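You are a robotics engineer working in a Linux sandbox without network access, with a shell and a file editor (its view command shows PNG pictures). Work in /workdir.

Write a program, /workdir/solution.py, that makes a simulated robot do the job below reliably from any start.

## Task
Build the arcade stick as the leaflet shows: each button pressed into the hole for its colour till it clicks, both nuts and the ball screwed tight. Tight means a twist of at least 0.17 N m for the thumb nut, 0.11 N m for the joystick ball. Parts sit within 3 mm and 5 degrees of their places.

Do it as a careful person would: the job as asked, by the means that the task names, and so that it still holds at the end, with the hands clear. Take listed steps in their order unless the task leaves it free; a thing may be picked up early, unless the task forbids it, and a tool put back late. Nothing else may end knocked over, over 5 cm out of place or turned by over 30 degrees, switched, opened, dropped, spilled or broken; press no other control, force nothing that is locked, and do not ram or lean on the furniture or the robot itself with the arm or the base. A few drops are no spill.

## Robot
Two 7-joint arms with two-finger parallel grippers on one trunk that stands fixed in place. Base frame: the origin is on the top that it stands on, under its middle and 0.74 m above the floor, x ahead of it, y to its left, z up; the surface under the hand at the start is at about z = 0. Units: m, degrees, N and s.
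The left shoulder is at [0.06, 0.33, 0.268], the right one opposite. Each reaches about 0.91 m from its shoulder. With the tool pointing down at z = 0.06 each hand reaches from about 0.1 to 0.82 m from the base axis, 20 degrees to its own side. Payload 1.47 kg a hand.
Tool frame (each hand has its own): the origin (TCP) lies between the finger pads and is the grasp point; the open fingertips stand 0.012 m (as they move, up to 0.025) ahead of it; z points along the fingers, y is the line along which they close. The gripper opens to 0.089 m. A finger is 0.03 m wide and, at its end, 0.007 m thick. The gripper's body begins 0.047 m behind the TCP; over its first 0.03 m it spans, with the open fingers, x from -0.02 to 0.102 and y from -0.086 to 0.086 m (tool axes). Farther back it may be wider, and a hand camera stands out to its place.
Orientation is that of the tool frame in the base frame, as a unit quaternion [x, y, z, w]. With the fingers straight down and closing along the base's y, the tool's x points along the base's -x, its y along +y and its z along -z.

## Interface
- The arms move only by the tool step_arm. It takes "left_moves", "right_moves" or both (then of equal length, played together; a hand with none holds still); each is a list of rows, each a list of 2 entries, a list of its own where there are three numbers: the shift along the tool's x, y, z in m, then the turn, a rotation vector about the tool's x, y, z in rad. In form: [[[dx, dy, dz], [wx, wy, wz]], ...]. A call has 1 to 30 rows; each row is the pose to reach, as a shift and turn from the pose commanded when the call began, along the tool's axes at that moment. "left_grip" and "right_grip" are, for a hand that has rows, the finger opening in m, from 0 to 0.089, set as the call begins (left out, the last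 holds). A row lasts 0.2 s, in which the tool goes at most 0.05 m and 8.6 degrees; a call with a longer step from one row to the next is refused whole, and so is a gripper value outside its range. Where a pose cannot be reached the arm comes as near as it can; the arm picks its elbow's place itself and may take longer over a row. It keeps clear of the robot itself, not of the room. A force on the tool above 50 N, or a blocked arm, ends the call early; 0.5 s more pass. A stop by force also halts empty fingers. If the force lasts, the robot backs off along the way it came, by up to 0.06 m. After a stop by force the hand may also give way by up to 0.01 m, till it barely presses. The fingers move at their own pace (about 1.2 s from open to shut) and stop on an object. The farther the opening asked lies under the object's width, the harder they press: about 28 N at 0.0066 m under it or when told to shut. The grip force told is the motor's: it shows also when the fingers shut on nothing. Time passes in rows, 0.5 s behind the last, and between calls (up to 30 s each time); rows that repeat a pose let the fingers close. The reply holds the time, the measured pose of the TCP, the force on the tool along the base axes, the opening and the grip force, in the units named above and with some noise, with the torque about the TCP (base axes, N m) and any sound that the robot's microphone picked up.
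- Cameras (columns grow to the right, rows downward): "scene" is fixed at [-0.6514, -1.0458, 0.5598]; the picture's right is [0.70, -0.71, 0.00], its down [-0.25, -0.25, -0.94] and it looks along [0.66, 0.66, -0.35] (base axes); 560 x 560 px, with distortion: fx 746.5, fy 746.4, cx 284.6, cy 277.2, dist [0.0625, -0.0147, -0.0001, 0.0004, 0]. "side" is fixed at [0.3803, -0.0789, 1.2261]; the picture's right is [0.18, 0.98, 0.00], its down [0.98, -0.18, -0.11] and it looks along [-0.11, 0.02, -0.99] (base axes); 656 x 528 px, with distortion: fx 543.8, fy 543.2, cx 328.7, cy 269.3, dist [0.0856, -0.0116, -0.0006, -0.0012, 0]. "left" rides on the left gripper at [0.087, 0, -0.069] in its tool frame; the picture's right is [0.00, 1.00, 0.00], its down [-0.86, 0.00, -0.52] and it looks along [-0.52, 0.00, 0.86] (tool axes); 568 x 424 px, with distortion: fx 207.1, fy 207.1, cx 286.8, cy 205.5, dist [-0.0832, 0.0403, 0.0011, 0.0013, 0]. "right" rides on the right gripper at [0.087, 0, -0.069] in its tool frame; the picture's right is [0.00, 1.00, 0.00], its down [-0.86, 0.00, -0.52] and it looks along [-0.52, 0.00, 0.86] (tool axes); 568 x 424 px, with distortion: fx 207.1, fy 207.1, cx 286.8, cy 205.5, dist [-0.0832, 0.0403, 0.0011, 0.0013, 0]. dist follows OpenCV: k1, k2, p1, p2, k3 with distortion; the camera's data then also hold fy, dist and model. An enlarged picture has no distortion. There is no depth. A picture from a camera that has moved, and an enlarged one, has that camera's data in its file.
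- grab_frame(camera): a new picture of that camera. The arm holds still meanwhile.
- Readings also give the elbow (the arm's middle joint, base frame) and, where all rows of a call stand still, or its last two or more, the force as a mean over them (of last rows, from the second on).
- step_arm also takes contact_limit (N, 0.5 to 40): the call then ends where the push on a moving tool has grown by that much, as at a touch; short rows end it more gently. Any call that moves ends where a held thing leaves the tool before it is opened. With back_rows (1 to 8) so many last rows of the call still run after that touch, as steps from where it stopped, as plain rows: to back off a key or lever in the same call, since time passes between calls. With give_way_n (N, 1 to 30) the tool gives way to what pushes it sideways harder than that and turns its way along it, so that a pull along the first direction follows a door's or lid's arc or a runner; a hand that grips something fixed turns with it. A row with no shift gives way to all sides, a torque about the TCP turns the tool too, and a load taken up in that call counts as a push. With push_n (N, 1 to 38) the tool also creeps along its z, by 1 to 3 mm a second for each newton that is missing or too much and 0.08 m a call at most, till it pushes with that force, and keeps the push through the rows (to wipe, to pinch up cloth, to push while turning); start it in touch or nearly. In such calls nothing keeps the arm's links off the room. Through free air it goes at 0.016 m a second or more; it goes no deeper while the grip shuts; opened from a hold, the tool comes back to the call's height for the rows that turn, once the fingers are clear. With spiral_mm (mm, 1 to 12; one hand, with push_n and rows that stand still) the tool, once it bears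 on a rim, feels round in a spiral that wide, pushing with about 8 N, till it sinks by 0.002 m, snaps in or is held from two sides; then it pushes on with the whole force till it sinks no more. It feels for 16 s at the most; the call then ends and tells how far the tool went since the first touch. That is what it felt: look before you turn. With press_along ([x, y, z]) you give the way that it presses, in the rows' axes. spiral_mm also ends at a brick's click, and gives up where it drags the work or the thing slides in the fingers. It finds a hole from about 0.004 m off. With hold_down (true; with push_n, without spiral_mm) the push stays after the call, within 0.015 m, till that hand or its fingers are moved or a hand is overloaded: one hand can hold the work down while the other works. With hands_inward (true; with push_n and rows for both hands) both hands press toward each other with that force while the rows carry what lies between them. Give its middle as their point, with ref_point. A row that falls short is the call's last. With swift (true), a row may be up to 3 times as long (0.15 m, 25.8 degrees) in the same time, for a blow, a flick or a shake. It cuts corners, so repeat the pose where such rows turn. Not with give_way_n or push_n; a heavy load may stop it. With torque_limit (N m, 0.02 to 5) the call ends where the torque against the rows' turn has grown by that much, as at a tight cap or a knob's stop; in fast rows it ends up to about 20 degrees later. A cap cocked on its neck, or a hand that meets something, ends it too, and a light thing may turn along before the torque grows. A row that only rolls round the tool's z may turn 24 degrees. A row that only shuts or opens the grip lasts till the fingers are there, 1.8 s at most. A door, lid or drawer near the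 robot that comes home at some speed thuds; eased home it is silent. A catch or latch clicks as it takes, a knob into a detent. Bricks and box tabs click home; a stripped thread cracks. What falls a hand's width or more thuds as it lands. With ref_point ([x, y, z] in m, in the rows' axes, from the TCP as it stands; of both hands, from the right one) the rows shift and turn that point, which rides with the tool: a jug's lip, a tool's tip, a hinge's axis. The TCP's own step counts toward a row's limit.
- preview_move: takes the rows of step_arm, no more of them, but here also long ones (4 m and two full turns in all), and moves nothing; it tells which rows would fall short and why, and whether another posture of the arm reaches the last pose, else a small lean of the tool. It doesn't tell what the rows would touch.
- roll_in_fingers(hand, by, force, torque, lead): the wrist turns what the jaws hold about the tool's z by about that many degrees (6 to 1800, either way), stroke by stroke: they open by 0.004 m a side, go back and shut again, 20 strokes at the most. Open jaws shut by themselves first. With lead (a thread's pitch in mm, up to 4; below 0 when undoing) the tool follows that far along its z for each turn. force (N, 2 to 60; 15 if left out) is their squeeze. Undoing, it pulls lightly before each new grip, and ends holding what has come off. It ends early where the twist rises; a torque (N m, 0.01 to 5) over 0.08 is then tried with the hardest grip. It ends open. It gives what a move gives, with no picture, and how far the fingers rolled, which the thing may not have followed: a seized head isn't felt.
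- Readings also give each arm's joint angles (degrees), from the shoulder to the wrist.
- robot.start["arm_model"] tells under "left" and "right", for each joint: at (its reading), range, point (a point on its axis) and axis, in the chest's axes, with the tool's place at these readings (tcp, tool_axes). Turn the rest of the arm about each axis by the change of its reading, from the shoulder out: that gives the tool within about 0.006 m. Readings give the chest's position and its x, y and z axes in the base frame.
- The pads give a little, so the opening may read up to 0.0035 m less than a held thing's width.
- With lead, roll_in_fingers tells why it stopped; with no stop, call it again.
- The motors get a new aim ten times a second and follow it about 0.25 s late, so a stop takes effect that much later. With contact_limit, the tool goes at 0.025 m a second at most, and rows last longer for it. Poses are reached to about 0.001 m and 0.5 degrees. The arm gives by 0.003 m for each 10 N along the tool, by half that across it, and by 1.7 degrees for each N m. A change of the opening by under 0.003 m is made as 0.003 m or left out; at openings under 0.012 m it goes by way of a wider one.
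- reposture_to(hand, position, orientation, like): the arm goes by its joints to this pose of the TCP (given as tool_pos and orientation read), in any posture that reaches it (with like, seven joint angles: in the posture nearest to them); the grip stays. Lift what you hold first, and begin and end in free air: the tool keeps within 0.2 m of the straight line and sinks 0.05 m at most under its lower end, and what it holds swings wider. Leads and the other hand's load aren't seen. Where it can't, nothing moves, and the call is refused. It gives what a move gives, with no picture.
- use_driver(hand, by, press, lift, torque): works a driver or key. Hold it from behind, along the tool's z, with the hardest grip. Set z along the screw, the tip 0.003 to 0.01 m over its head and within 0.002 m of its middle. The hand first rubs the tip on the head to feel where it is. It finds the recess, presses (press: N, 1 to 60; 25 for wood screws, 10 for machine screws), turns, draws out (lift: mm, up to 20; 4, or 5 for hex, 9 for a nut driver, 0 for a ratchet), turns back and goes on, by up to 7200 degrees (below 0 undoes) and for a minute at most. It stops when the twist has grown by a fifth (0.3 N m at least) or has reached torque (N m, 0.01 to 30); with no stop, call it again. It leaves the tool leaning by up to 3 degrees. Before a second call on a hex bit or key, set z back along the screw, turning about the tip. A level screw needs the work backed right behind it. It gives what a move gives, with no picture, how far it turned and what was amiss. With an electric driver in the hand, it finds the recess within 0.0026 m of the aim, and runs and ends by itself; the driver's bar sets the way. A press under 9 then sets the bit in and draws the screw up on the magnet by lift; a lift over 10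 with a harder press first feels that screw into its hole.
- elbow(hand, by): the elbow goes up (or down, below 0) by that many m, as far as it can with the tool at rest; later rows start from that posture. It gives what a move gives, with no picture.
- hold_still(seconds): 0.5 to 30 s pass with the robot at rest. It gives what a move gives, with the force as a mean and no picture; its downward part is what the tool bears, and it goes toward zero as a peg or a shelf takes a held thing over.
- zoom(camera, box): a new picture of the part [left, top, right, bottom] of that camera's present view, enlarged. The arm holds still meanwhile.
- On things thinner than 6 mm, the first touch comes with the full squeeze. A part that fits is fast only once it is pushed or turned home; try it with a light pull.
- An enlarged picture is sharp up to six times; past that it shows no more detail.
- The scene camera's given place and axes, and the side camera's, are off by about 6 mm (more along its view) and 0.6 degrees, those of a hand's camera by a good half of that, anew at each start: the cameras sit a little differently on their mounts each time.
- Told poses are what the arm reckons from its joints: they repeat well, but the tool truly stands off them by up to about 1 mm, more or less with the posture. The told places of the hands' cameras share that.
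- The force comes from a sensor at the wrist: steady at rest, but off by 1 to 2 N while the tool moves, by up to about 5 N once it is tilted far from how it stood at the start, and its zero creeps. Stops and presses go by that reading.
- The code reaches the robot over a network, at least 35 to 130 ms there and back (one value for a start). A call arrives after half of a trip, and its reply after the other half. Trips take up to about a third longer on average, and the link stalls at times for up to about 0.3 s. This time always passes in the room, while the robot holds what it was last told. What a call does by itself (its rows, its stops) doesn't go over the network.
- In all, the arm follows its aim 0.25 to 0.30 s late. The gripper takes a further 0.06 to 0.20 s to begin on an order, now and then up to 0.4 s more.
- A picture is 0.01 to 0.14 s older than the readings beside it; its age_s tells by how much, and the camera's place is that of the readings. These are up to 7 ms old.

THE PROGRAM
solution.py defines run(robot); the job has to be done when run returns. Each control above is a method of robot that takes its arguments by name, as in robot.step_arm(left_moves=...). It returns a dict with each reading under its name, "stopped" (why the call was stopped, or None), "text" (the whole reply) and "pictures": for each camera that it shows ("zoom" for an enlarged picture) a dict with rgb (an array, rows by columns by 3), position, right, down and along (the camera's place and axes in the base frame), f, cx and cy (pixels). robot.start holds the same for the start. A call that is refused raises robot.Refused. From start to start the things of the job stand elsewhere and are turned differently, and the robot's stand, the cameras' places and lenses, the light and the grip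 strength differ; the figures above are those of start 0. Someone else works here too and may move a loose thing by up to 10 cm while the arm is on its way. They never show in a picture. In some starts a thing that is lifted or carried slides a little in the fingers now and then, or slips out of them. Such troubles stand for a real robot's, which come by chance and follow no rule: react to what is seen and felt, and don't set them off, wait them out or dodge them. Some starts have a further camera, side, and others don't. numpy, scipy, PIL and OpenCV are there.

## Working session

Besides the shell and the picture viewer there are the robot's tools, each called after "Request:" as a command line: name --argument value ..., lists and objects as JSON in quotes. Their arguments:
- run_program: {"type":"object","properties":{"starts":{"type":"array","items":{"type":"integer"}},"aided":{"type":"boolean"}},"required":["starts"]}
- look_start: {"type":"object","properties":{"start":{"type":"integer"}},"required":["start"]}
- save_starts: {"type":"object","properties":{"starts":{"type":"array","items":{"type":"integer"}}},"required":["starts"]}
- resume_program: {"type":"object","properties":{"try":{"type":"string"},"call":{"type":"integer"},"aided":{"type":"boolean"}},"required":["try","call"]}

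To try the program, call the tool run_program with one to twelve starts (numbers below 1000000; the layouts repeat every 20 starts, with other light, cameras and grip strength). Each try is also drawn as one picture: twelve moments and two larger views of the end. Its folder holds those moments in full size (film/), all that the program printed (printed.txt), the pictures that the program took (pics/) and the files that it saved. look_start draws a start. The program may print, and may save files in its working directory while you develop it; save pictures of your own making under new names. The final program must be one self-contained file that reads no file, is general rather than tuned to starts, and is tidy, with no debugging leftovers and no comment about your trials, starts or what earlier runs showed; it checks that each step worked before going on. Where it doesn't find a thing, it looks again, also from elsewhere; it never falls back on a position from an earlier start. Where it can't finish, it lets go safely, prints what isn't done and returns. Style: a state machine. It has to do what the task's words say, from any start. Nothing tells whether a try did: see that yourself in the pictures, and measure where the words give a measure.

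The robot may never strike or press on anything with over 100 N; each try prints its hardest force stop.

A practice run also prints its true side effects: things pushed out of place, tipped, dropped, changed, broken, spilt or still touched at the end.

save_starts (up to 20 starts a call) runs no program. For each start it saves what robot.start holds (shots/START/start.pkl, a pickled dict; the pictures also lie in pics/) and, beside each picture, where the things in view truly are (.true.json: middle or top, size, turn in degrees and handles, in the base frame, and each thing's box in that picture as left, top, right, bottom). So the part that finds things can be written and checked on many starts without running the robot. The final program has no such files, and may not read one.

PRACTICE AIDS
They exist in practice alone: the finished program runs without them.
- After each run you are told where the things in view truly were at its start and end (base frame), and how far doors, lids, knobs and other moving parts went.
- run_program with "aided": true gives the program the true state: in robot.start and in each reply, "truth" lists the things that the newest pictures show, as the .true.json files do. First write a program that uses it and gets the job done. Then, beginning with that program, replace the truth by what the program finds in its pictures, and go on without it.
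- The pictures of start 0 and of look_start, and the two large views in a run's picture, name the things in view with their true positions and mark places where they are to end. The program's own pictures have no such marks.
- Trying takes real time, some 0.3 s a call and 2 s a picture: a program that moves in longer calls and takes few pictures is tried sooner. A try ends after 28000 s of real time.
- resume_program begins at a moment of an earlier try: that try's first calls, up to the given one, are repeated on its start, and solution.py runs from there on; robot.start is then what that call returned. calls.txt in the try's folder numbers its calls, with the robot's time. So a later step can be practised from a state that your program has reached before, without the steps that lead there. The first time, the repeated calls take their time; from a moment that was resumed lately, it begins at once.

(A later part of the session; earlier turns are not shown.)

View /workdir/my/a.png

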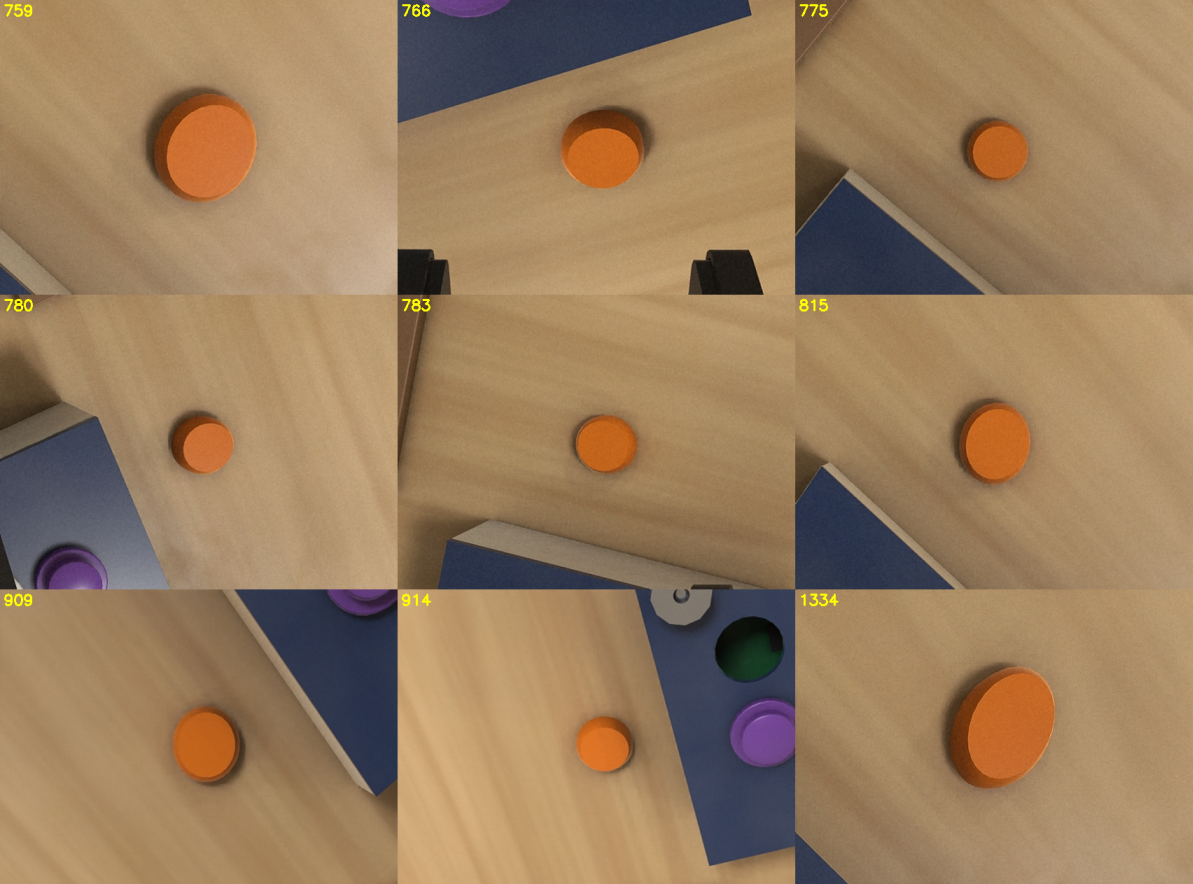

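```bash
cd /workdir && for r in 197 198; do echo == $r; grep -n "DROP" runs/072_start$r/log.txt | tail -1; L=$(grep -n "DROP" runs/072_start$r/log.txt | tail -1 | cut -d: -f1); tail -n +$L runs/072_start$r/log.txt | grep "^== \|add" | head -8 | cut -c1-170; head -n $L runs/072_start$r/log.txt | grep -c REFUSED; done; grep -n "def attitudes" -A32 src/s4_see.py | cut -d- -f2-; grep -n "def button_model" -A24 src/s2_models.py | cut -d- -f2-; grep -n "def button_solids" -A5 src/s2_models.py | cut -d- -f2-; grep -n "^def fit_model" -A62 src/s1_geom.py | cut -d- -f2-
```

```text
== 197
1890:>> DROP teal button 12 of 26 [420.1  32.6  35.5] yaw 139.0 tilt 0.0
== RECOVER after #1068 foot [-130.2  -17.8    5.5]
== SEARCH after #1070 
>>  add teal button [317.7  82.3  30. ] yaw 60.6 tilt 23.6
== CHOOSE after #1104 
== APPROACH after #1104 teal button left cost 7.6 seats True stance 0/0 from [317.7  82.3  30. ] yaw -87.1 tilt 23.6 to [316.2 127.9  29.6] yaw 135.0 tilt 0.0
== LOCATE after #1108 
>>  add ball [ 587.9 -164.6   -0.4] yaw 0.0 tilt 0.0
== RECOVER after #1113 
1
== 198
2267:>> DROP purple button 5 of 13 [292.3 -58.1   4.6] yaw -127.7 tilt 0.3
== RECOVER after #1393 foot [91.9 19.1 -0.5]
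== SEARCH after #1395 
>>  add purple button [289.2 -52.4  -0.4] yaw 0.0 tilt 0.0
== CHOOSE after #1404 
== APPROACH after #1404 purple button right cost 1.0 seats True stance 0/0 from [289.2 -52.4  -0.4] yaw -105.0 tilt 0.0 to [311.1  51.5  29.7] yaw -104.7 tilt 0.0
== LOCATE after #1408 
== PICK after #1414 
== CARRY after #1418 
3
202:def attitudes(kind):
    """Groups of (yaw, tilt) in which a part may rest, the likeliest first, each with a weight."""
    if kind is JOYSTICK:
        return [(1.0, [(yaw, 0) for yaw in range(0, 90, 15)])]
    if kind is BALL:
        return [(1.0, [(0, 0)])]
    two_ended = kind not in (SHAFT_SLEEVE, DUST_WASHER)
    return [(1.0, [(0, 0)] + two_ended * [(0, 180)]),
            (0.9, [(yaw, kind.lying) for yaw in range(0, 360 if two_ended else 180, 20)]),
            (0.8, [(yaw, tilt) for yaw in range(0, 360, 30) for tilt in (25, 55) + two_ended * (125, 155)])]


def rest_freedom(kind, tilt):
    if tilt == kind.lying:
        return freedom((2, 6, 6), (15, 2, 0))
    askew = 15 * (tilt % 180 > 0)
    return freedom((6, 6, 5 if askew else 2), (askew, askew, 10 * (kind is JOYSTICK)))


def identify(view, place, levels, lost, blockers=()):
    """The part that an enlarged view shows at that place, or None.

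    levels holds the kinds that it may be, with the heights that they may rest on. Only the lost kind may have toppled."""
    best, best_score = None, 0.45 if lost in levels and lost.hue != "grey" else 0.6
    for group, kind in itertools.product(range(3), levels):
        for weight, ways in attitudes(kind)[group:group + 1] if group == 0 or kind is lost else []:
            for (yaw, tilt), level in itertools.product(ways, levels[kind]):
                if weight <= best_score:
                    break
                guess = kind.resting(UP * level * MM, yaw, tilt)
                shown = guess(kind.middle)[2] + (4 * MM if kind in (THUMB_NUT, JOYSTICK) else 0)
                guess = guess.shifted(view.on_plane(view.project(place), shown) * [1, 1, 0])
                fit = fit_model(kind.model, guess, [view], rest_freedom(kind, tilt), 7 * MM, blockers)
156:def button_model(size, hue):
    solids = button_solids(size)
    chamfer = [cylinder(0, 0, size - 5.4, 0.3, 4.2), cylinder(0, 0, size - 3.6, 1.7, 4.2), cylinder(0, 0, size - 1.8, 3.2, 4.2)]

    def model(eye):
        facing = np.sum(solids[0].rim()[1] * eye[:2], axis=1) > 0
        rims = [face_ring(solid, eye).where(facing) for solid in (solids[1:3] if eye[2] > 15 * MM else solids[1::2])]
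        return silhouette(solids, eye, tinted(hue), chamfer) + rims
    return model


NUT = cylinder(0, 0, 24.7, 4, 13, 50)
NUT_COLLAR = cylinder(0, 0, 14, 0, 4)
NUT_BORE = cylinder(0, 0, 6.6, 0, 13, 16)
SLEEVE = cylinder(0, 0, 14, 0, 30, 24)
SLEEVE_BORE = cylinder(0, 0, 10, 0, 30, 16)
WASHER = cylinder(0, 0, 38, 0, 2.5, 48)
WASHER_BORE = cylinder(0, 0, 15, 0, 2.5, 24)
BALL_RADIUS = 17.35 * MM
BALL_CENTRE = UP * 16 * MM
BALL_BORE = cylinder(0, 0, 6.5, 0, 10, 16)
BALL_HULL = [cylinder(0, 0, 34.7, 9, 23), cylinder(0, 0, 28, 4, 28), cylinder(0, 0, 17, 0, 33.4)]


def nut_model(eye):
150:def button_solids(size):
    """The body, the flange, the cap and the sole of a button for a hole of that size."""
    return [cylinder(0, 0, size - 0.6, 4.2, 21), cylinder(0, 0, size + 3, 21, 24.4),
            cylinder(0, 0, size - 5.2, 24.4, 30), cylinder(0, 0, size - 5.4, 0.2, 0.4)]


460:def fit_model(model, guess, views, sigma, reach=4 * MM, blockers=(), mount=None):
    """Moves the model till its outline lies on the edges in the views; support is the share that does.

    Given a first guess of mount, the offset of the camera on its mount, that is fitted too."""
    calibrate = mount is not None
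    sigma = np.concatenate([sigma, freedom((6, 6, 6), (0.7, 0.7, 0.7)) * calibrate])
    x = np.concatenate([np.zeros(6), mount if calibrate else np.zeros(6)])
    reaches = [reach * 0.6 ** k for k in range(12) if reach * 0.6 ** k > 0.7 * MM] + [0.7 * MM] * 2

    def cameras(x):
        return [view.told.nudged(x[6:]) if calibrate else view.pose for view in views]

    def errors(x, found_only=True):
        pose = guess.nudged(x[:6])
        each = [m.errors(camera.inverse() @ pose) for m, camera in zip(matches, cameras(x))]
        return np.concatenate([e[m.found] if found_only else np.where(m.found, e, np.inf) for e, m in zip(each, matches)])

    for reach in reaches:
        pose = guess.nudged(x[:6])
        for view, camera in zip(views, cameras(x)):
            view.pose = camera
        matches = [match_edges(view, pose, model(pose.inverse()(view.pose.p)), reach, blockers) for view in views]
        if sum(m.found.sum() for m in matches) < 8:
            return Fit(guess, 0.0, 0)
        scale = np.concatenate([m.scale[m.found] for m in matches])
        x = solve(errors, x, sigma, np.maximum(0.4 * reach * scale, 0.7))
    scale = np.concatenate([m.scale for m in matches])
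    close = np.abs(errors(x, False)) < np.maximum(0.35 * MM * scale, 1.0)
    return Fit(guess.nudged(x[:6]), float(close.mean()), int(close.sum()), x[6:])
```

```bash
cd /workdir && sed -n '/^class Scout/,$p' src/s7_pilot.py; grep -n "def turned_model\|def lathe\|def revolved" src/*.py; sed -n '/^class Box/,/^class View/p' src/s1_geom.py
```

```text
class Scout:
    """Finds the parts and the leaflet's colour plan, and enters them in the scene."""

    def __init__(self, pilot):
        self.pilot, self.scene, self.arms = pilot, pilot.scene, pilot.planner.arms
        self.hues = None
        self.lost = None  # the kind that may lie in any way, and on the case too
        self.dismissed = []

    def lookouts(self, arm, radius=0.36, turn=0, lean=22):
        """A fan of poses that overlooks the arm's share of the table."""
        side = 1 if arm.name == "left" else -1
        poses = [arm.polar(side * azimuth, radius, LOOKOUT_Z, turn, lean) for azimuth in range(-75, 101, 25)]
        return [pose for pose in poses if abs(pose.p[1] - self.scene.case.p[1]) < 0.6]

    def arm_for(self, place):
        return min(self.arms, key=lambda arm: gap(arm.base, place) + 0.1 * arm.parked)

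    def lookouts_over(self, place, arm):
        """Poses that look down on place from three sides."""
        azimuth, radius, _ = arm.bearing(Pose(place))
        z = 0.25 if self.lost is PANEL else HUB_Z
        return [arm.polar(azimuth, np.clip(radius, 0.26, 0.52), z, turn) for turn in (0, 120, -120)]

    def look(self, arm):
        view = arm.look()
        self.scene.carve(view)
        self.notice_plates(arm, view)
        for corners in leaflet_plans(view) if self.hues is None else []:
            self.hues = self.hues or read_plan(arm.zoom(corners, 8 * MM))
        self.notice_blobs(arm, view, Grid(view.pose.p - 0.42, view.pose.p + 0.42, 2 * MM), 0)
        if self.scene.covered and self.lost in SMALL_KINDS and self.scene.lacks(self.lost):
            self.notice_blobs(arm, view, Grid(self.scene.case.p - 0.18, self.scene.case.p + 0.18, 2 * MM), PANEL_Z)

    def notice_plates(self, arm, view):
        for kind, usual, others in ((PANEL, 28, (4, 50, 70)), (BOARD, 8, (20, 45))):
            if self.scene.lacks(kind):
                fit = find_plate(kind, view, [usual], False)
                if kind is self.lost and fit.support < 0.85:
                    fit = find_plate(kind, view, [usual, *others], True)
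                if fit.support > 0.6:
                    zoom = arm.zoom(fit.pose(kind.skin), 8 * MM)
                    fit = best_fit(kind.model, either_way(fit.pose), [zoom], lying_freedom(kind, fit.pose), 3 * MM)
                    self.scene.add(Part(kind, fit.pose))

    def notice_blobs(self, arm, view, grid, level):
        """Looks closer at what may be a missing part, and at what has turned up on the bare table."""
        scene = self.scene
        known = scene.bodies() + [(scene.case, [CASE])] * (level == 0)
        for hue, place, area in blobs(view, grid, level * MM, known):
            kinds = [kind for kind in SMALL_KINDS if kind.hue == hue or hue == "grey" and kind is self.lost]  # glare whitens it
            kinds = [JOYSTICK] if hue == "grey" and area > 2000 else kinds
            kinds = [kind for kind in kinds if number_of(kind, scene.seated) < KIT[kind]]
            if level:
                levels = {kind: (PANEL_Z, PANEL_Z - 21) for kind in kinds if kind is self.lost and scene.over_case(place)}
            else:
                wanted = any(scene.lacks(kind) for kind in kinds) or scene.grid.read(scene.heights, place) == 0
                levels = {kind: kind.rests for kind in kinds if wanted and not scene.over_case(place)}
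            if levels and self.is_new(place) and not self.examine(arm, place, levels, 65 if area > 2000 else 40):
                self.dismissed.append(place)

    def is_new(self, place):
        known = any(gap(part.pose(part.kind.middle), place) < min(part.kind.radius, 35 * MM) + 3 * MM for part in self.scene.loose)
        in_reach = place[0] > -0.08 and min(gap(place, arm.base) for arm in self.arms) < 0.72
        return in_reach and not known and sum(gap(place, other) < 15 * MM for other in self.dismissed) < 3

    def examine(self, arm, place, levels, margin):
        """Enters the part that an enlarged view shows at that place; tells whether there is one."""
        on_case = self.scene.over_case(place)
        blockers = [body for body in self.scene.assembly() if body[1] in (CASE_HULL, PANEL.hull) and on_case]
        lost = self.lost if self.lost in levels and self.scene.lacks(self.lost) else None
        part = identify(arm.zoom(place, margin * MM), place, levels, lost, blockers)
        if part is None or self.scene.is_seated(part):
            return False
        self.scene.add(part)
        return True

    def search_round(self, seat, near):
        """Looks for a lost part round the place where it was last, also where it makes no patch of its own."""
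        arm, kind, views = self.arm_for(near), seat.kind, []
        middle, z = seat.pose(kind.middle), seat.pose.p[2] / MM
        for lookout in self.lookouts_over(near, arm):
            if self.scene.lacks(kind) and self.pilot.visit(arm, lookout):
                self.look(arm)
                if self.scene.lacks(kind) and kind is JOYSTICK:
                    views.append(arm.zoom(np.append(near[:2], 30 * MM), 75 * MM))
                if self.scene.lacks(kind) and kind in SMALL_KINDS and gap(middle, near) < 50 * MM:
                    self.examine(arm, middle, {kind: (z, z + 4) + (z + 24.5,) * (kind is DUST_WASHER)}, 45)
        if self.scene.lacks(kind) and views:
            fit = find_fallen(kind, views, near, [(self.scene.case, CASE_HULL)])
            if fit.support > FALLEN_SUPPORT and fit.count > 30 * len(views):
                self.scene.add(Part(kind, fit.pose))

    def search(self, found, near):
        """Looks from more and more places, first at what lies round near, till found() holds."""
        for radius, turn, lean in ((0.36, 0, 22), (0.30, 0, 0), (0.40, 90, 0), (0.40, -90, 0), (0.42, 180, 15)):
            self.dismissed = []
            for arm in sorted(self.arms, key=lambda arm: gap(arm.base, near)):
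                for lookout in sorted(self.lookouts(arm, radius, turn, lean), key=lambda pose: gap(pose.p, near)):
                    if self.pilot.visit(arm, lookout):
                        self.look(arm)
                    if found():
                        return True
            self.scene.forget_surplus()
        return False

    def find_bore(self, ball):
        """Sets the ball's pose by its bore; tells whether that shows from any side."""
        arm = self.arm_for(ball.pose.p)
        for lookout in self.lookouts_over(ball.pose.p, arm):
            if self.pilot.visit(arm, lookout):
                view = arm.zoom(ball.skin, 10 * MM)
                upright = Pose(ball.pose(BALL_CENTRE) - BALL_CENTRE)
                ball.pose = fit_model(ball_model, upright, [view], freedom((5, 5, 2), (0, 0, 0)), 6 * MM).pose
                pose = ball_attitude(view, ball.pose)
                if pose is not None:
                    ball.pose = pose
                    return True
        return False
class Box(Prism):
    def __init__(self, x, y, length, width, z0, z1, count=12):
        self.centre, self.half = np.array([x, y]), np.array([length, width]) / 2
        self.z0, self.z1, self.count = z0, z1, count

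    def beside(self, points):
        return (np.abs(points[..., :2] - self.centre) - self.half).max(axis=-1)

    def grown(self, margin):
        return Box(*self.centre, *(2 * (self.half + margin)), self.z0 - margin, self.z1 + margin)

    def rim(self):
        counts = self.count if isinstance(self.count, tuple) else (self.count, self.count)
        xy, normal = [], []
        for side in np.array([[0, 1], [0, -1], [1, 0], [-1, 0]], float):
            n = counts[0 if side[0] == 0 else 1]
            along = ((np.arange(n) + 0.5) / n * 2 - 1) * 0.94
            xy.append(self.centre + (side + np.outer(along, side[::-1])) * self.half)
            normal.append(np.tile(side, (n, 1)))
        return np.concatenate(xy), np.concatenate(normal)

    def span(self, start, direction):
        a = (self.centre - self.half - start[..., :2]) / direction[..., :2]
        b = (self.centre + self.half - start[..., :2]) / direction[..., :2]
        return np.minimum(a, b).max(axis=-1), np.maximum(a, b).min(axis=-1)

    def limbs(self, eye):
        corners = self.centre + self.half * np.array([[1, 1], [1, -1], [-1, 1], [-1, -1]])
        bearing = wrap(heading((corners - eye[:2]).T) - heading(self.centre - eye[:2]))
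        return corners[[np.argmin(bearing), np.argmax(bearing)]]


class Cylinder(Prism):
    def __init__(self, x, y, diameter, z0, z1, count=32):
        self.centre, self.radius = np.array([x, y]), diameter / 2
        self.z0, self.z1, self.count = z0, z1, count

    def beside(self, points):
        return np.linalg.norm(points[..., :2] - self.centre, axis=-1) - self.radius

    def grown(self, margin):
        return Cylinder(*self.centre, 2 * (self.radius + margin), self.z0 - margin, self.z1 + margin)

    def rim(self):
        angle = (np.arange(self.count) + 0.5) * 2 * np.pi / self.count
        normal = np.column_stack([np.cos(angle), np.sin(angle)])
        return self.centre + self.radius * normal, normal

    def span(self, start, direction):
        offset, d = start[..., :2] - self.centre, direction[..., :2]
        a = np.sum(d * d, axis=-1)
        middle = -np.sum(offset * d, axis=-1) / a
        square = middle ** 2 - (np.sum(offset * offset, axis=-1) - self.radius ** 2) / a
        half = np.sqrt(np.abs(square)) * np.sign(square)
        return middle - half, middle + half

    def limbs(self, eye):
        to_eye = eye[:2] - self.centre
        angle = np.arctan2(*to_eye[::-1]) + np.array([1, -1]) * np.arccos(min(1, self.radius / np.linalg.norm(to_eye)))
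        return self.centre + self.radius * np.column_stack([np.cos(angle), np.sin(angle)])


def hidden(points, eye, solids):
    result = np.zeros(points.shape[:-1], bool)
    for solid in solids:
        result |= solid.hit(points, eye - points, 1e-3, 1.0)
    return result


def behind(points, eye, bodies):
    """Which points are hidden by the bodies, each a pose and the solids that stand at it."""
    result = np.zeros(points.shape[:-1], bool)
    for pose, solids in bodies:
        into = pose.inverse()
        result |= hidden(into(points), into(eye), solids)
    return result


def silhouette(solids, eye, contrast, fillers=()):
    """The joint outline of solids that share an axis; the fillers close gaps between them."""
    groups = []
    for solid in solids:
        for edges in solid.ends(eye) + [solid.flanks(eye)]:
            for other in [*solids, *fillers]:
                if other is not solid:
                    for lead in (0.0, 0.5 * MM):
                        beside = edges.points + edges.outward * lead
                        edges.where(~other.hit(beside, eye - beside))
            groups.append(edges.shown_by(contrast))
    return groups


# ---------------------------------------------------------------- the gripper and its camera

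OPEN = 0.089
FINGER_WIDTH = 32 * MM
CAMERA_IN_TOOL = Pose([0.087, 0, -0.069], np.array([[0, 1, 0], [-0.8565, 0, -0.5161], [-0.5161, 0, 0.8565]]).T)


def fingertips(opening):
    """How far the fingertips stand ahead of the TCP: they swing on links 55 mm long."""
    return np.sqrt(0.055 ** 2 - (opening / 2 - 0.009) ** 2) - 0.030


def gripper_solids(opening):
    """What may hide things from the hand's own camera, in the tool frame."""
    tip = fingertips(opening)
    solids = [Box(0, 0, 0.078, 0.112, -0.2, -0.041)]
    for side in (1, -1):
        solids.append(Box(0, side * (opening / 2 + 4.7 * MM), FINGER_WIDTH + 3 * MM, 9 * MM, -0.05, tip + 1.2 * MM))
        solids.append(Box(0, side * (opening / 2 + 9 * MM), 20 * MM, 14 * MM, -0.05, tip - 5 * MM))
        solids.append(Box(0, side * (opening / 2 + 22 * MM), 30 * MM, 48 * MM, -0.08, tip - 35 * MM))
    return solids


def gripper_skin(opening):
    """Points on the fingers, their links, the body, the camera and the wrist, in the tool frame."""
    tip = fingertips(opening)
    solids = [Box(0, 0, 0.078, 0.112, -0.12, -0.047, (4, 5)), Box(0.081, 0, 0.042, 0.096, -0.08, -0.047, (3, 7)),
              Box(0.05, 0, 0.07, 0.04, -0.055, -0.047, (5, 2)), Cylinder(0, 0, 0.1, -0.1, -0.077, 20),
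              Cylinder(0, 0, 0.1, -0.2, -0.13, 10), Cylinder(0, 0, 0.09, -0.28, -0.24, 8)]
    for side in (1, -1):
        solids.append(Box(0, side * (opening / 2 + 3.5 * MM), 31 * MM, 7 * MM, tip - 38 * MM, tip, (6, 2)))
        solids.append(Box(0, side * (opening / 2 + 11 * MM), 18 * MM, 8 * MM, tip - 38 * MM, tip - 12 * MM, (3, 1)))
        solids.append(Box(0, side * (opening / 2 + 22 * MM), 28 * MM, 44 * MM, tip - 50 * MM, tip - 38 * MM, (3, 4)))
    return np.concatenate([solid.skin() for solid in solids])


class View:
```

```bash
cd /workdir && grep -n "    def \|^class \|^def " src/s3_arm.py | cut -d: -f2-; sed -n '/    def feel/,/^    def push/p' src/s3_arm.py; sed -n '/^class Pilot/,/^class Scout/p' src/s7_pilot.py | grep -A3 "    def "; cat build.py; sed -n '/^def lying_freedom/,/^$/p' src/*.py
```

```text
def tool_at(p, yaw, lean=0.0):
def tool_yaw(tool):
class Stance:
def elbow_up(swing):
class Chain:
    def __init__(self, model, chest):
    def forward(self, q):
    def follow(self, target, q, free):
    def keeps_up(self, path, q):
    def posture(self, target, stance=USUAL):
def between(a, b, share):
def difference(a, b):
class Trouble(Exception):
class Arm:
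    def __init__(self, robot, name):
    def reading(self, key):
    def tool(self):
    def width(self):
    def holds(self):
    def call(self, control, **arguments):
    def rows(self, poses):
    def play(self, poses, grip=None, **options):
    def push(self, poses, force, **options):
    def glide(self, path, speed=0.15, **options):
    def move(self, *path, **options):
    def feel(self, target, force):
    def spin(self, degrees):
    def rows_in_reach(self, poses):
    def can_follow(self, path):
    def room_to_spin(self, degrees):
    def grip(self, opening):
    def reposture(self, target, posture=None):
    def roll(self, by, torque):
    def raise_elbow(self):
    def polar(self, azimuth, radius, z, turn=0.0, lean=0.0):
    def bearing(self, tool):
    def look(self):
    def zoom(self, points, margin):
    def feel(self, target, force):
        """Goes slowly toward target till it is there or touches something; tells whether it got there."""
        return self.glide([target], contact_limit=force)

    def spin(self, degrees):
        """Turns the tool, which points down, to the left about its own axis."""
        count = max(1, int(np.ceil(abs(degrees) / 20)))
        if not self.play([self.aim @ flat(0, 0, 0, -degrees * min(1, (k + 1) / count)) for k in range(count + 2)]):
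            raise Trouble(f"the {self.name} hand does not turn")

    def rows_in_reach(self, poses):
        """How many of these poses the tool would get to, one after the other."""
        short = re.search(r"fall short: row (\d+)", self.call("preview_move", **self.rows(poses))["text"])
        return len(poses) if short is None else int(short[1]) - 1

    def can_follow(self, path):
        picked = [path[k] for k in np.unique(np.linspace(0, len(path) - 1, 30).round().astype(int))]
        return self.chain.keeps_up(picked, self.reading("joint angles")) and self.rows_in_reach(picked) == len(picked)

    def room_to_spin(self, degrees):
        """As much of that turn to the left as the tool can make, with a little to spare."""
        count = self.rows_in_reach([self.aim @ flat(0, 0, 0, -degrees * k / 20) for k in range(1, 22)])
        return degrees * max(count - 1, 0) / 20

    def grip(self, opening):
        self.play([self.aim] * 3, opening)

    def reposture(self, target, posture=None):
        posture = self.chain.posture(target) if posture is None else posture
        if posture is None:
            raise Trouble(f"the {self.name} arm has no posture for its place")
        reply = self.call("reposture_to", hand=self.name, position=target.p.tolist(),
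                          orientation=Rotation.from_matrix(target.R).as_quat().tolist(), like=posture.tolist())
        distance, angle = difference(self.tool, target)
        if reply["stopped"] or distance > 4 * MM or angle > 3:
            self.aim = self.tool
            raise Trouble(f"the {self.name} arm did not get to its place: {reply['stopped']}")
        self.aim, self.aim_is_exact = target, True

    def roll(self, by, torque):
        """Grips, screws on and opens; tells whether the twist has risen to that torque."""
        reply = self.call("roll_in_fingers", hand=self.name, by=by, torque=torque, lead=1)
        self.aim, self.aim_is_exact = self.tool, False
        if "no room to roll" in reply["text"]:
            raise Trouble(f"the {self.name} wrist has no room to roll")
        return "twist" in reply["text"]

    def raise_elbow(self):
        self.call("elbow", hand=self.name, by=0.15)

    def polar(self, azimuth, radius, z, turn=0.0, lean=0.0):
        """A pose round the arm's own base; with no turn the camera is outboard."""
        return tool_at(self.base + about_z(azimuth)[:, 0] * radius + UP * z, azimuth + 180 + turn, lean)

    def bearing(self, tool):
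        """The azimuth, radius and turn of a pose round the arm's own base."""
        azimuth = heading(tool.p - self.base)
        return azimuth, gap(tool.p, self.base), wrap(tool_yaw(tool) - azimuth - 180)

    def look(self):
        return View(self.call("grab_frame", camera=self.name)["pictures"][self.name], self.width, self.mount, self.gains)

    def zoom(self, points, margin):
        """An enlarged picture that takes in these points and a margin round them."""
        local = (self.tool @ CAMERA_IN_TOOL).nudged(self.mount).inverse()(np.reshape(points, (-1, 3)))
        pixels, size = self.lens.pixels(local), self.lens.size
        spare = (margin * self.lens.focal[0] / np.maximum(local[:, 2], 0.02))[:, None]
        low, high = (pixels - spare).min(axis=0), (pixels + spare).max(axis=0)
        extent = size * np.clip(((high - low) / size).max(), 1 / 6, 0.95)
        corner = np.clip((low + high - extent) / 2, 0, size - extent)
        reply = self.call("zoom", camera=self.name, box=[int(v) for v in (*corner, *(corner + extent))])
        return View(reply["pictures"]["zoom"], self.width, self.mount, self.gains)
    def __init__(self, planner):
        self.planner, self.scene, self.router = planner, planner.scene, Router(planner)

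    @staticmethod
    def hub(arm, tool, inner=0.26, outer=0.42):
        """A pose high over the table, near the tool's, where the arm can change its posture."""
        radii = gap([tool.p, tool([0, 0, -0.2])], arm.base)
        outward = max(inner - radii.min(), min(0.0, outer - radii.max()))
--
    def follow(self, arm, target, height, load):
        """Goes by rows to that height over target, if they also reach down to it; tells whether they do."""
        for path in self.router.routes(arm, target.raised(height), load):
            if arm.can_follow(path + [target]):
--
    def withdraw(self, arm, load=None):
        """Goes to where the arm can change its posture."""
        hub = self.hub(arm, arm.aim)
        if difference(hub, arm.aim)[0] < 15 * MM:
--
    def park(self, arm):
        if not arm.parked:
            self.withdraw(arm)
            beside_case = 0.0 if self.scene.case is None else self.scene.case.p[1] + 0.12
--
    def wake(self, arm):
        self.park(self.planner.other(arm))
        arm.parked = False

    def visit(self, arm, lookout, at_once=False):
        """Goes to a pose high over the table; tells whether the arm got there."""
        self.wake(arm)
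        if not at_once:
--
    def travel(self, arm, target, height, stance=USUAL, load=None, opening=None):
        """Goes to that height over target, in a posture that gets down to it."""
        self.wake(arm)
        if load is not None and self.follow(arm, target, height, load):
"""build.py dev|final [run_dir call [hook.py]]: concatenates the sources into solution.py"""
import sys,glob,pickle,base64,zlib,os
mode=sys.argv[1]
hooks=[a for a in sys.argv[2:] if a.endswith('.py')]; args=[a for a in sys.argv[2:] if not a.endswith('.py')]
s=''.join(open(f).read() for f in sorted(glob.glob('src/s*.py'))+([] if mode=='final' else ['dev.py'])+hooks)
if args:
    d=args[0].rstrip('/'); st={'call':int(args[1])}
    first=sorted(glob.glob('runs/*_start'+d.split('_start')[1]+'/start.pkl'))[-1]
    st['start']=pickle.loads(zlib.decompress(open(first,'rb').read()))
    st['state']=open(f'{d}/state{int(args[1]):04d}.pkl','rb').read()
    s=s.replace('STATE = None','STATE = pickle.loads(zlib.decompress(base64.b64decode(%r)))'%base64.b64encode(zlib.compress(pickle.dumps(st))))
open('solution.py','w').write(s); compile(s,'solution.py','exec'); print(len(s.split('\n')),'lines')
def lying_freedom(kind, pose):
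    """How far a part at rest may be from where it is thought to be."""
    spin = 0 if kind in SMALL_KINDS else 4
    if kind is BOARD or 2 < pose.tilt < 178:
        return freedom((5, 5, 5), (5, 5, spin))
    return freedom((5, 5, 3), (0, 0, spin))
```

```bash
cd /workdir && cat > solution.py <<'E'
import numpy as np
from scipy.spatial.transform import Rotation
def run(robot):
    def say(tag,r):
        print(tag,np.round(np.array(r['left_tool_pos'])*1000,1),np.round(r['left_ft_force'],1),round(r['left_width']*1000,1),r['left_finger_force'],str(r['stopped'])[:70]); return r
    r=robot.step_arm(left_moves=[[[0,0,0],[0,0,0]]]*3,left_grip=0.05)
    def go(r,p,**k):
        R=Rotation.from_quat(r['left_orientation']).as_matrix(); d=R.T@(np.array(p)-r['left_tool_pos']); n=max(2,int(np.linalg.norm(d)/0.02)+1)
        return robot.step_arm(left_moves=[[(d*(i+1)/n).tolist(),[0,0,0]] for i in range(n)],**k)
    r=say('over',go(r,[0.235,-0.002,0.15])); r=say('low',go(r,[0.235,-0.002,0.06]))
    r=say('down',go(r,[0.235,-0.002,0.0255],contact_limit=6))
    r=say('grip',robot.step_arm(left_moves=[[[0,0,0],[0,0,0]]]*3,left_grip=0))
    robot.grab_frame(camera='left')
    for lim in (6,12,12,12,20,20):
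        r=say(f'pull{lim}',go(r,np.array(r['left_tool_pos'])+[0,0,0.007],contact_limit=lim))
    robot.grab_frame(camera='left')
E
```

```text
(no output)
```

Request:
resume_program --try "runs/074_start201" --call 757

```text
start 201: the program ran to its end; ended at 1232 s after 13 calls; force stops 1, the hardest at 50 N; side effects: none; picture: runs/075_start201/film.png
truly, at the start (base frame, m): circuit board middle [0.395, 0.528, 0.016], turned 116.0 degrees; joystick unit middle [0.397, 0.295, 0.039], turned -102.0 degrees; button panel middle [0.195, 0.543, 0.026], turned -101.0 degrees; shaft sleeve middle [0.494, 0.052, 0.015], turned 29.0 degrees; dust washer middle [0.404, -0.175, 0.019], turned -90.0 degrees; thumb nut middle [0.328, -0.072, 0.007], turned 164.0 degrees; thumb nut middle [0.223, -0.138, 0.007], turned 16.0 degrees; orange arcade button middle [0.498, -0.144, 0.015], turned -11.0 degrees; teal arcade button middle [0.323, -0.243, 0.015], turned -108.0 degrees; white arcade button middle [0.493, -0.022, 0.015], turned -106.0 degrees; purple arcade button middle [0.08, -0.121, 0.015], turned 80.0 degrees; teal arcade button middle [0.166, -0.013, 0.015], turned 29.0 degrees; purple arcade button middle [0.079, 0.202, 0.015], turned 8.0 degrees; orange arcade button middle [0.165, -0.251, 0.015], turned -163.0 degrees; white arcade button middle [0.438, 0.117, 0.015], turned 109.0 degrees; start button middle [0.301, -0.148, 0.015], turned 133.0 degrees
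truly, at the end (base frame, m): circuit board middle [0.245, 0.161, 0.018], turned -89.0 degrees; joystick unit middle [0.235, 0.286, 0.047], turned -89.0 degrees; button panel middle [0.244, 0.202, 0.048], turned -89.0 degrees; shaft sleeve middle [0.494, 0.052, 0.015], turned 29.0 degrees; dust washer middle [0.404, -0.175, 0.019], turned -90.0 degrees; thumb nut middle [0.184, 0.078, 0.057], turned -65.0 degrees; thumb nut middle [0.304, 0.324, 0.057], turned 120.0 degrees; orange arcade button middle [0.49, -0.085, 0.015], turned 1.0 degrees; teal arcade button middle [0.301, 0.188, 0.066], turned -39.0 degrees; white arcade button middle [0.493, -0.022, 0.015], turned -106.0 degrees; purple arcade button middle [0.26, 0.103, 0.046], turned 81.0 degrees; teal arcade button middle [0.264, 0.179, 0.046], turned 90.0 degrees; purple arcade button middle [0.224, 0.179, 0.046], turned 114.0 degrees; orange arcade button middle [0.225, 0.141, 0.047], turned -169.0 degrees; white arcade button middle [0.438, 0.117, 0.015], turned 109.0 degrees; start button middle [0.295, 0.238, 0.046], turned 140.0 degrees
over [234.3  -2.3 149.3] [ 0.9 -0.2  0.9] 50.0 0.1 None
low [235.3  -2.2  60. ] [ 0.5 -0.1  0.9] 50.0 0.1 None
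down [234.7  -1.3  25.7] [ 0.4 -0.3  0.8] 50.0 0.1 None
grip [234.8  -1.4  25.9] [ 0.3 -0.4  0.8] 0.0 20.2 None
pull6 [234.7  -1.6  32.6] [ 0.7 -0.1  0.9] 0.0 21.0 None
pull12 [234.8  -1.7  40.2] [ 0.8 -0.1  0.5] 0.0 20.7 None
pull12 [235.   -1.8  47.3] [0.6 0.  0.7] 0.0 20.3 None
pull12 [235.   -1.6  53.9] [ 0.7 -0.3  0.9] 0.0 20.0 None
pull20 [235.1  -1.8  60.7] [ 0.8 -0.4  0.7] 0.0 20.1 None
pull20 [235.3  -1.6  68.3] [0.8 0.  0.6] 0.0 20.6 None
```

```bash
cd /workdir && cp bak/solution_074.py solution.py
```

```text
(no output)
```

```bash
cd /workdir && cmp solution.py runs/074_start200/solution.py && echo same; stat -c '%y %n' bak/src_073 runs/074_start20?/printed.txt | cut -c12-19,36-; df -h . | tail -1
```

```text
same
13:26:31 bak/src_073
14:17:06 runs/074_start200/printed.txt
15:28:38 runs/074_start201/printed.txt
14:17:01 runs/074_start202/printed.txt
14:24:51 runs/074_start203/printed.txt
14:26:19 runs/074_start204/printed.txt
14:27:11 runs/074_start205/printed.txt
14:21:18 runs/074_start206/printed.txt
14:23:06 runs/074_start207/printed.txt
14:19:54 runs/074_start208/printed.txt
14:27:48 runs/074_start209/printed.txt
/dev/vda        252G  7.3G   74G   9% /
```

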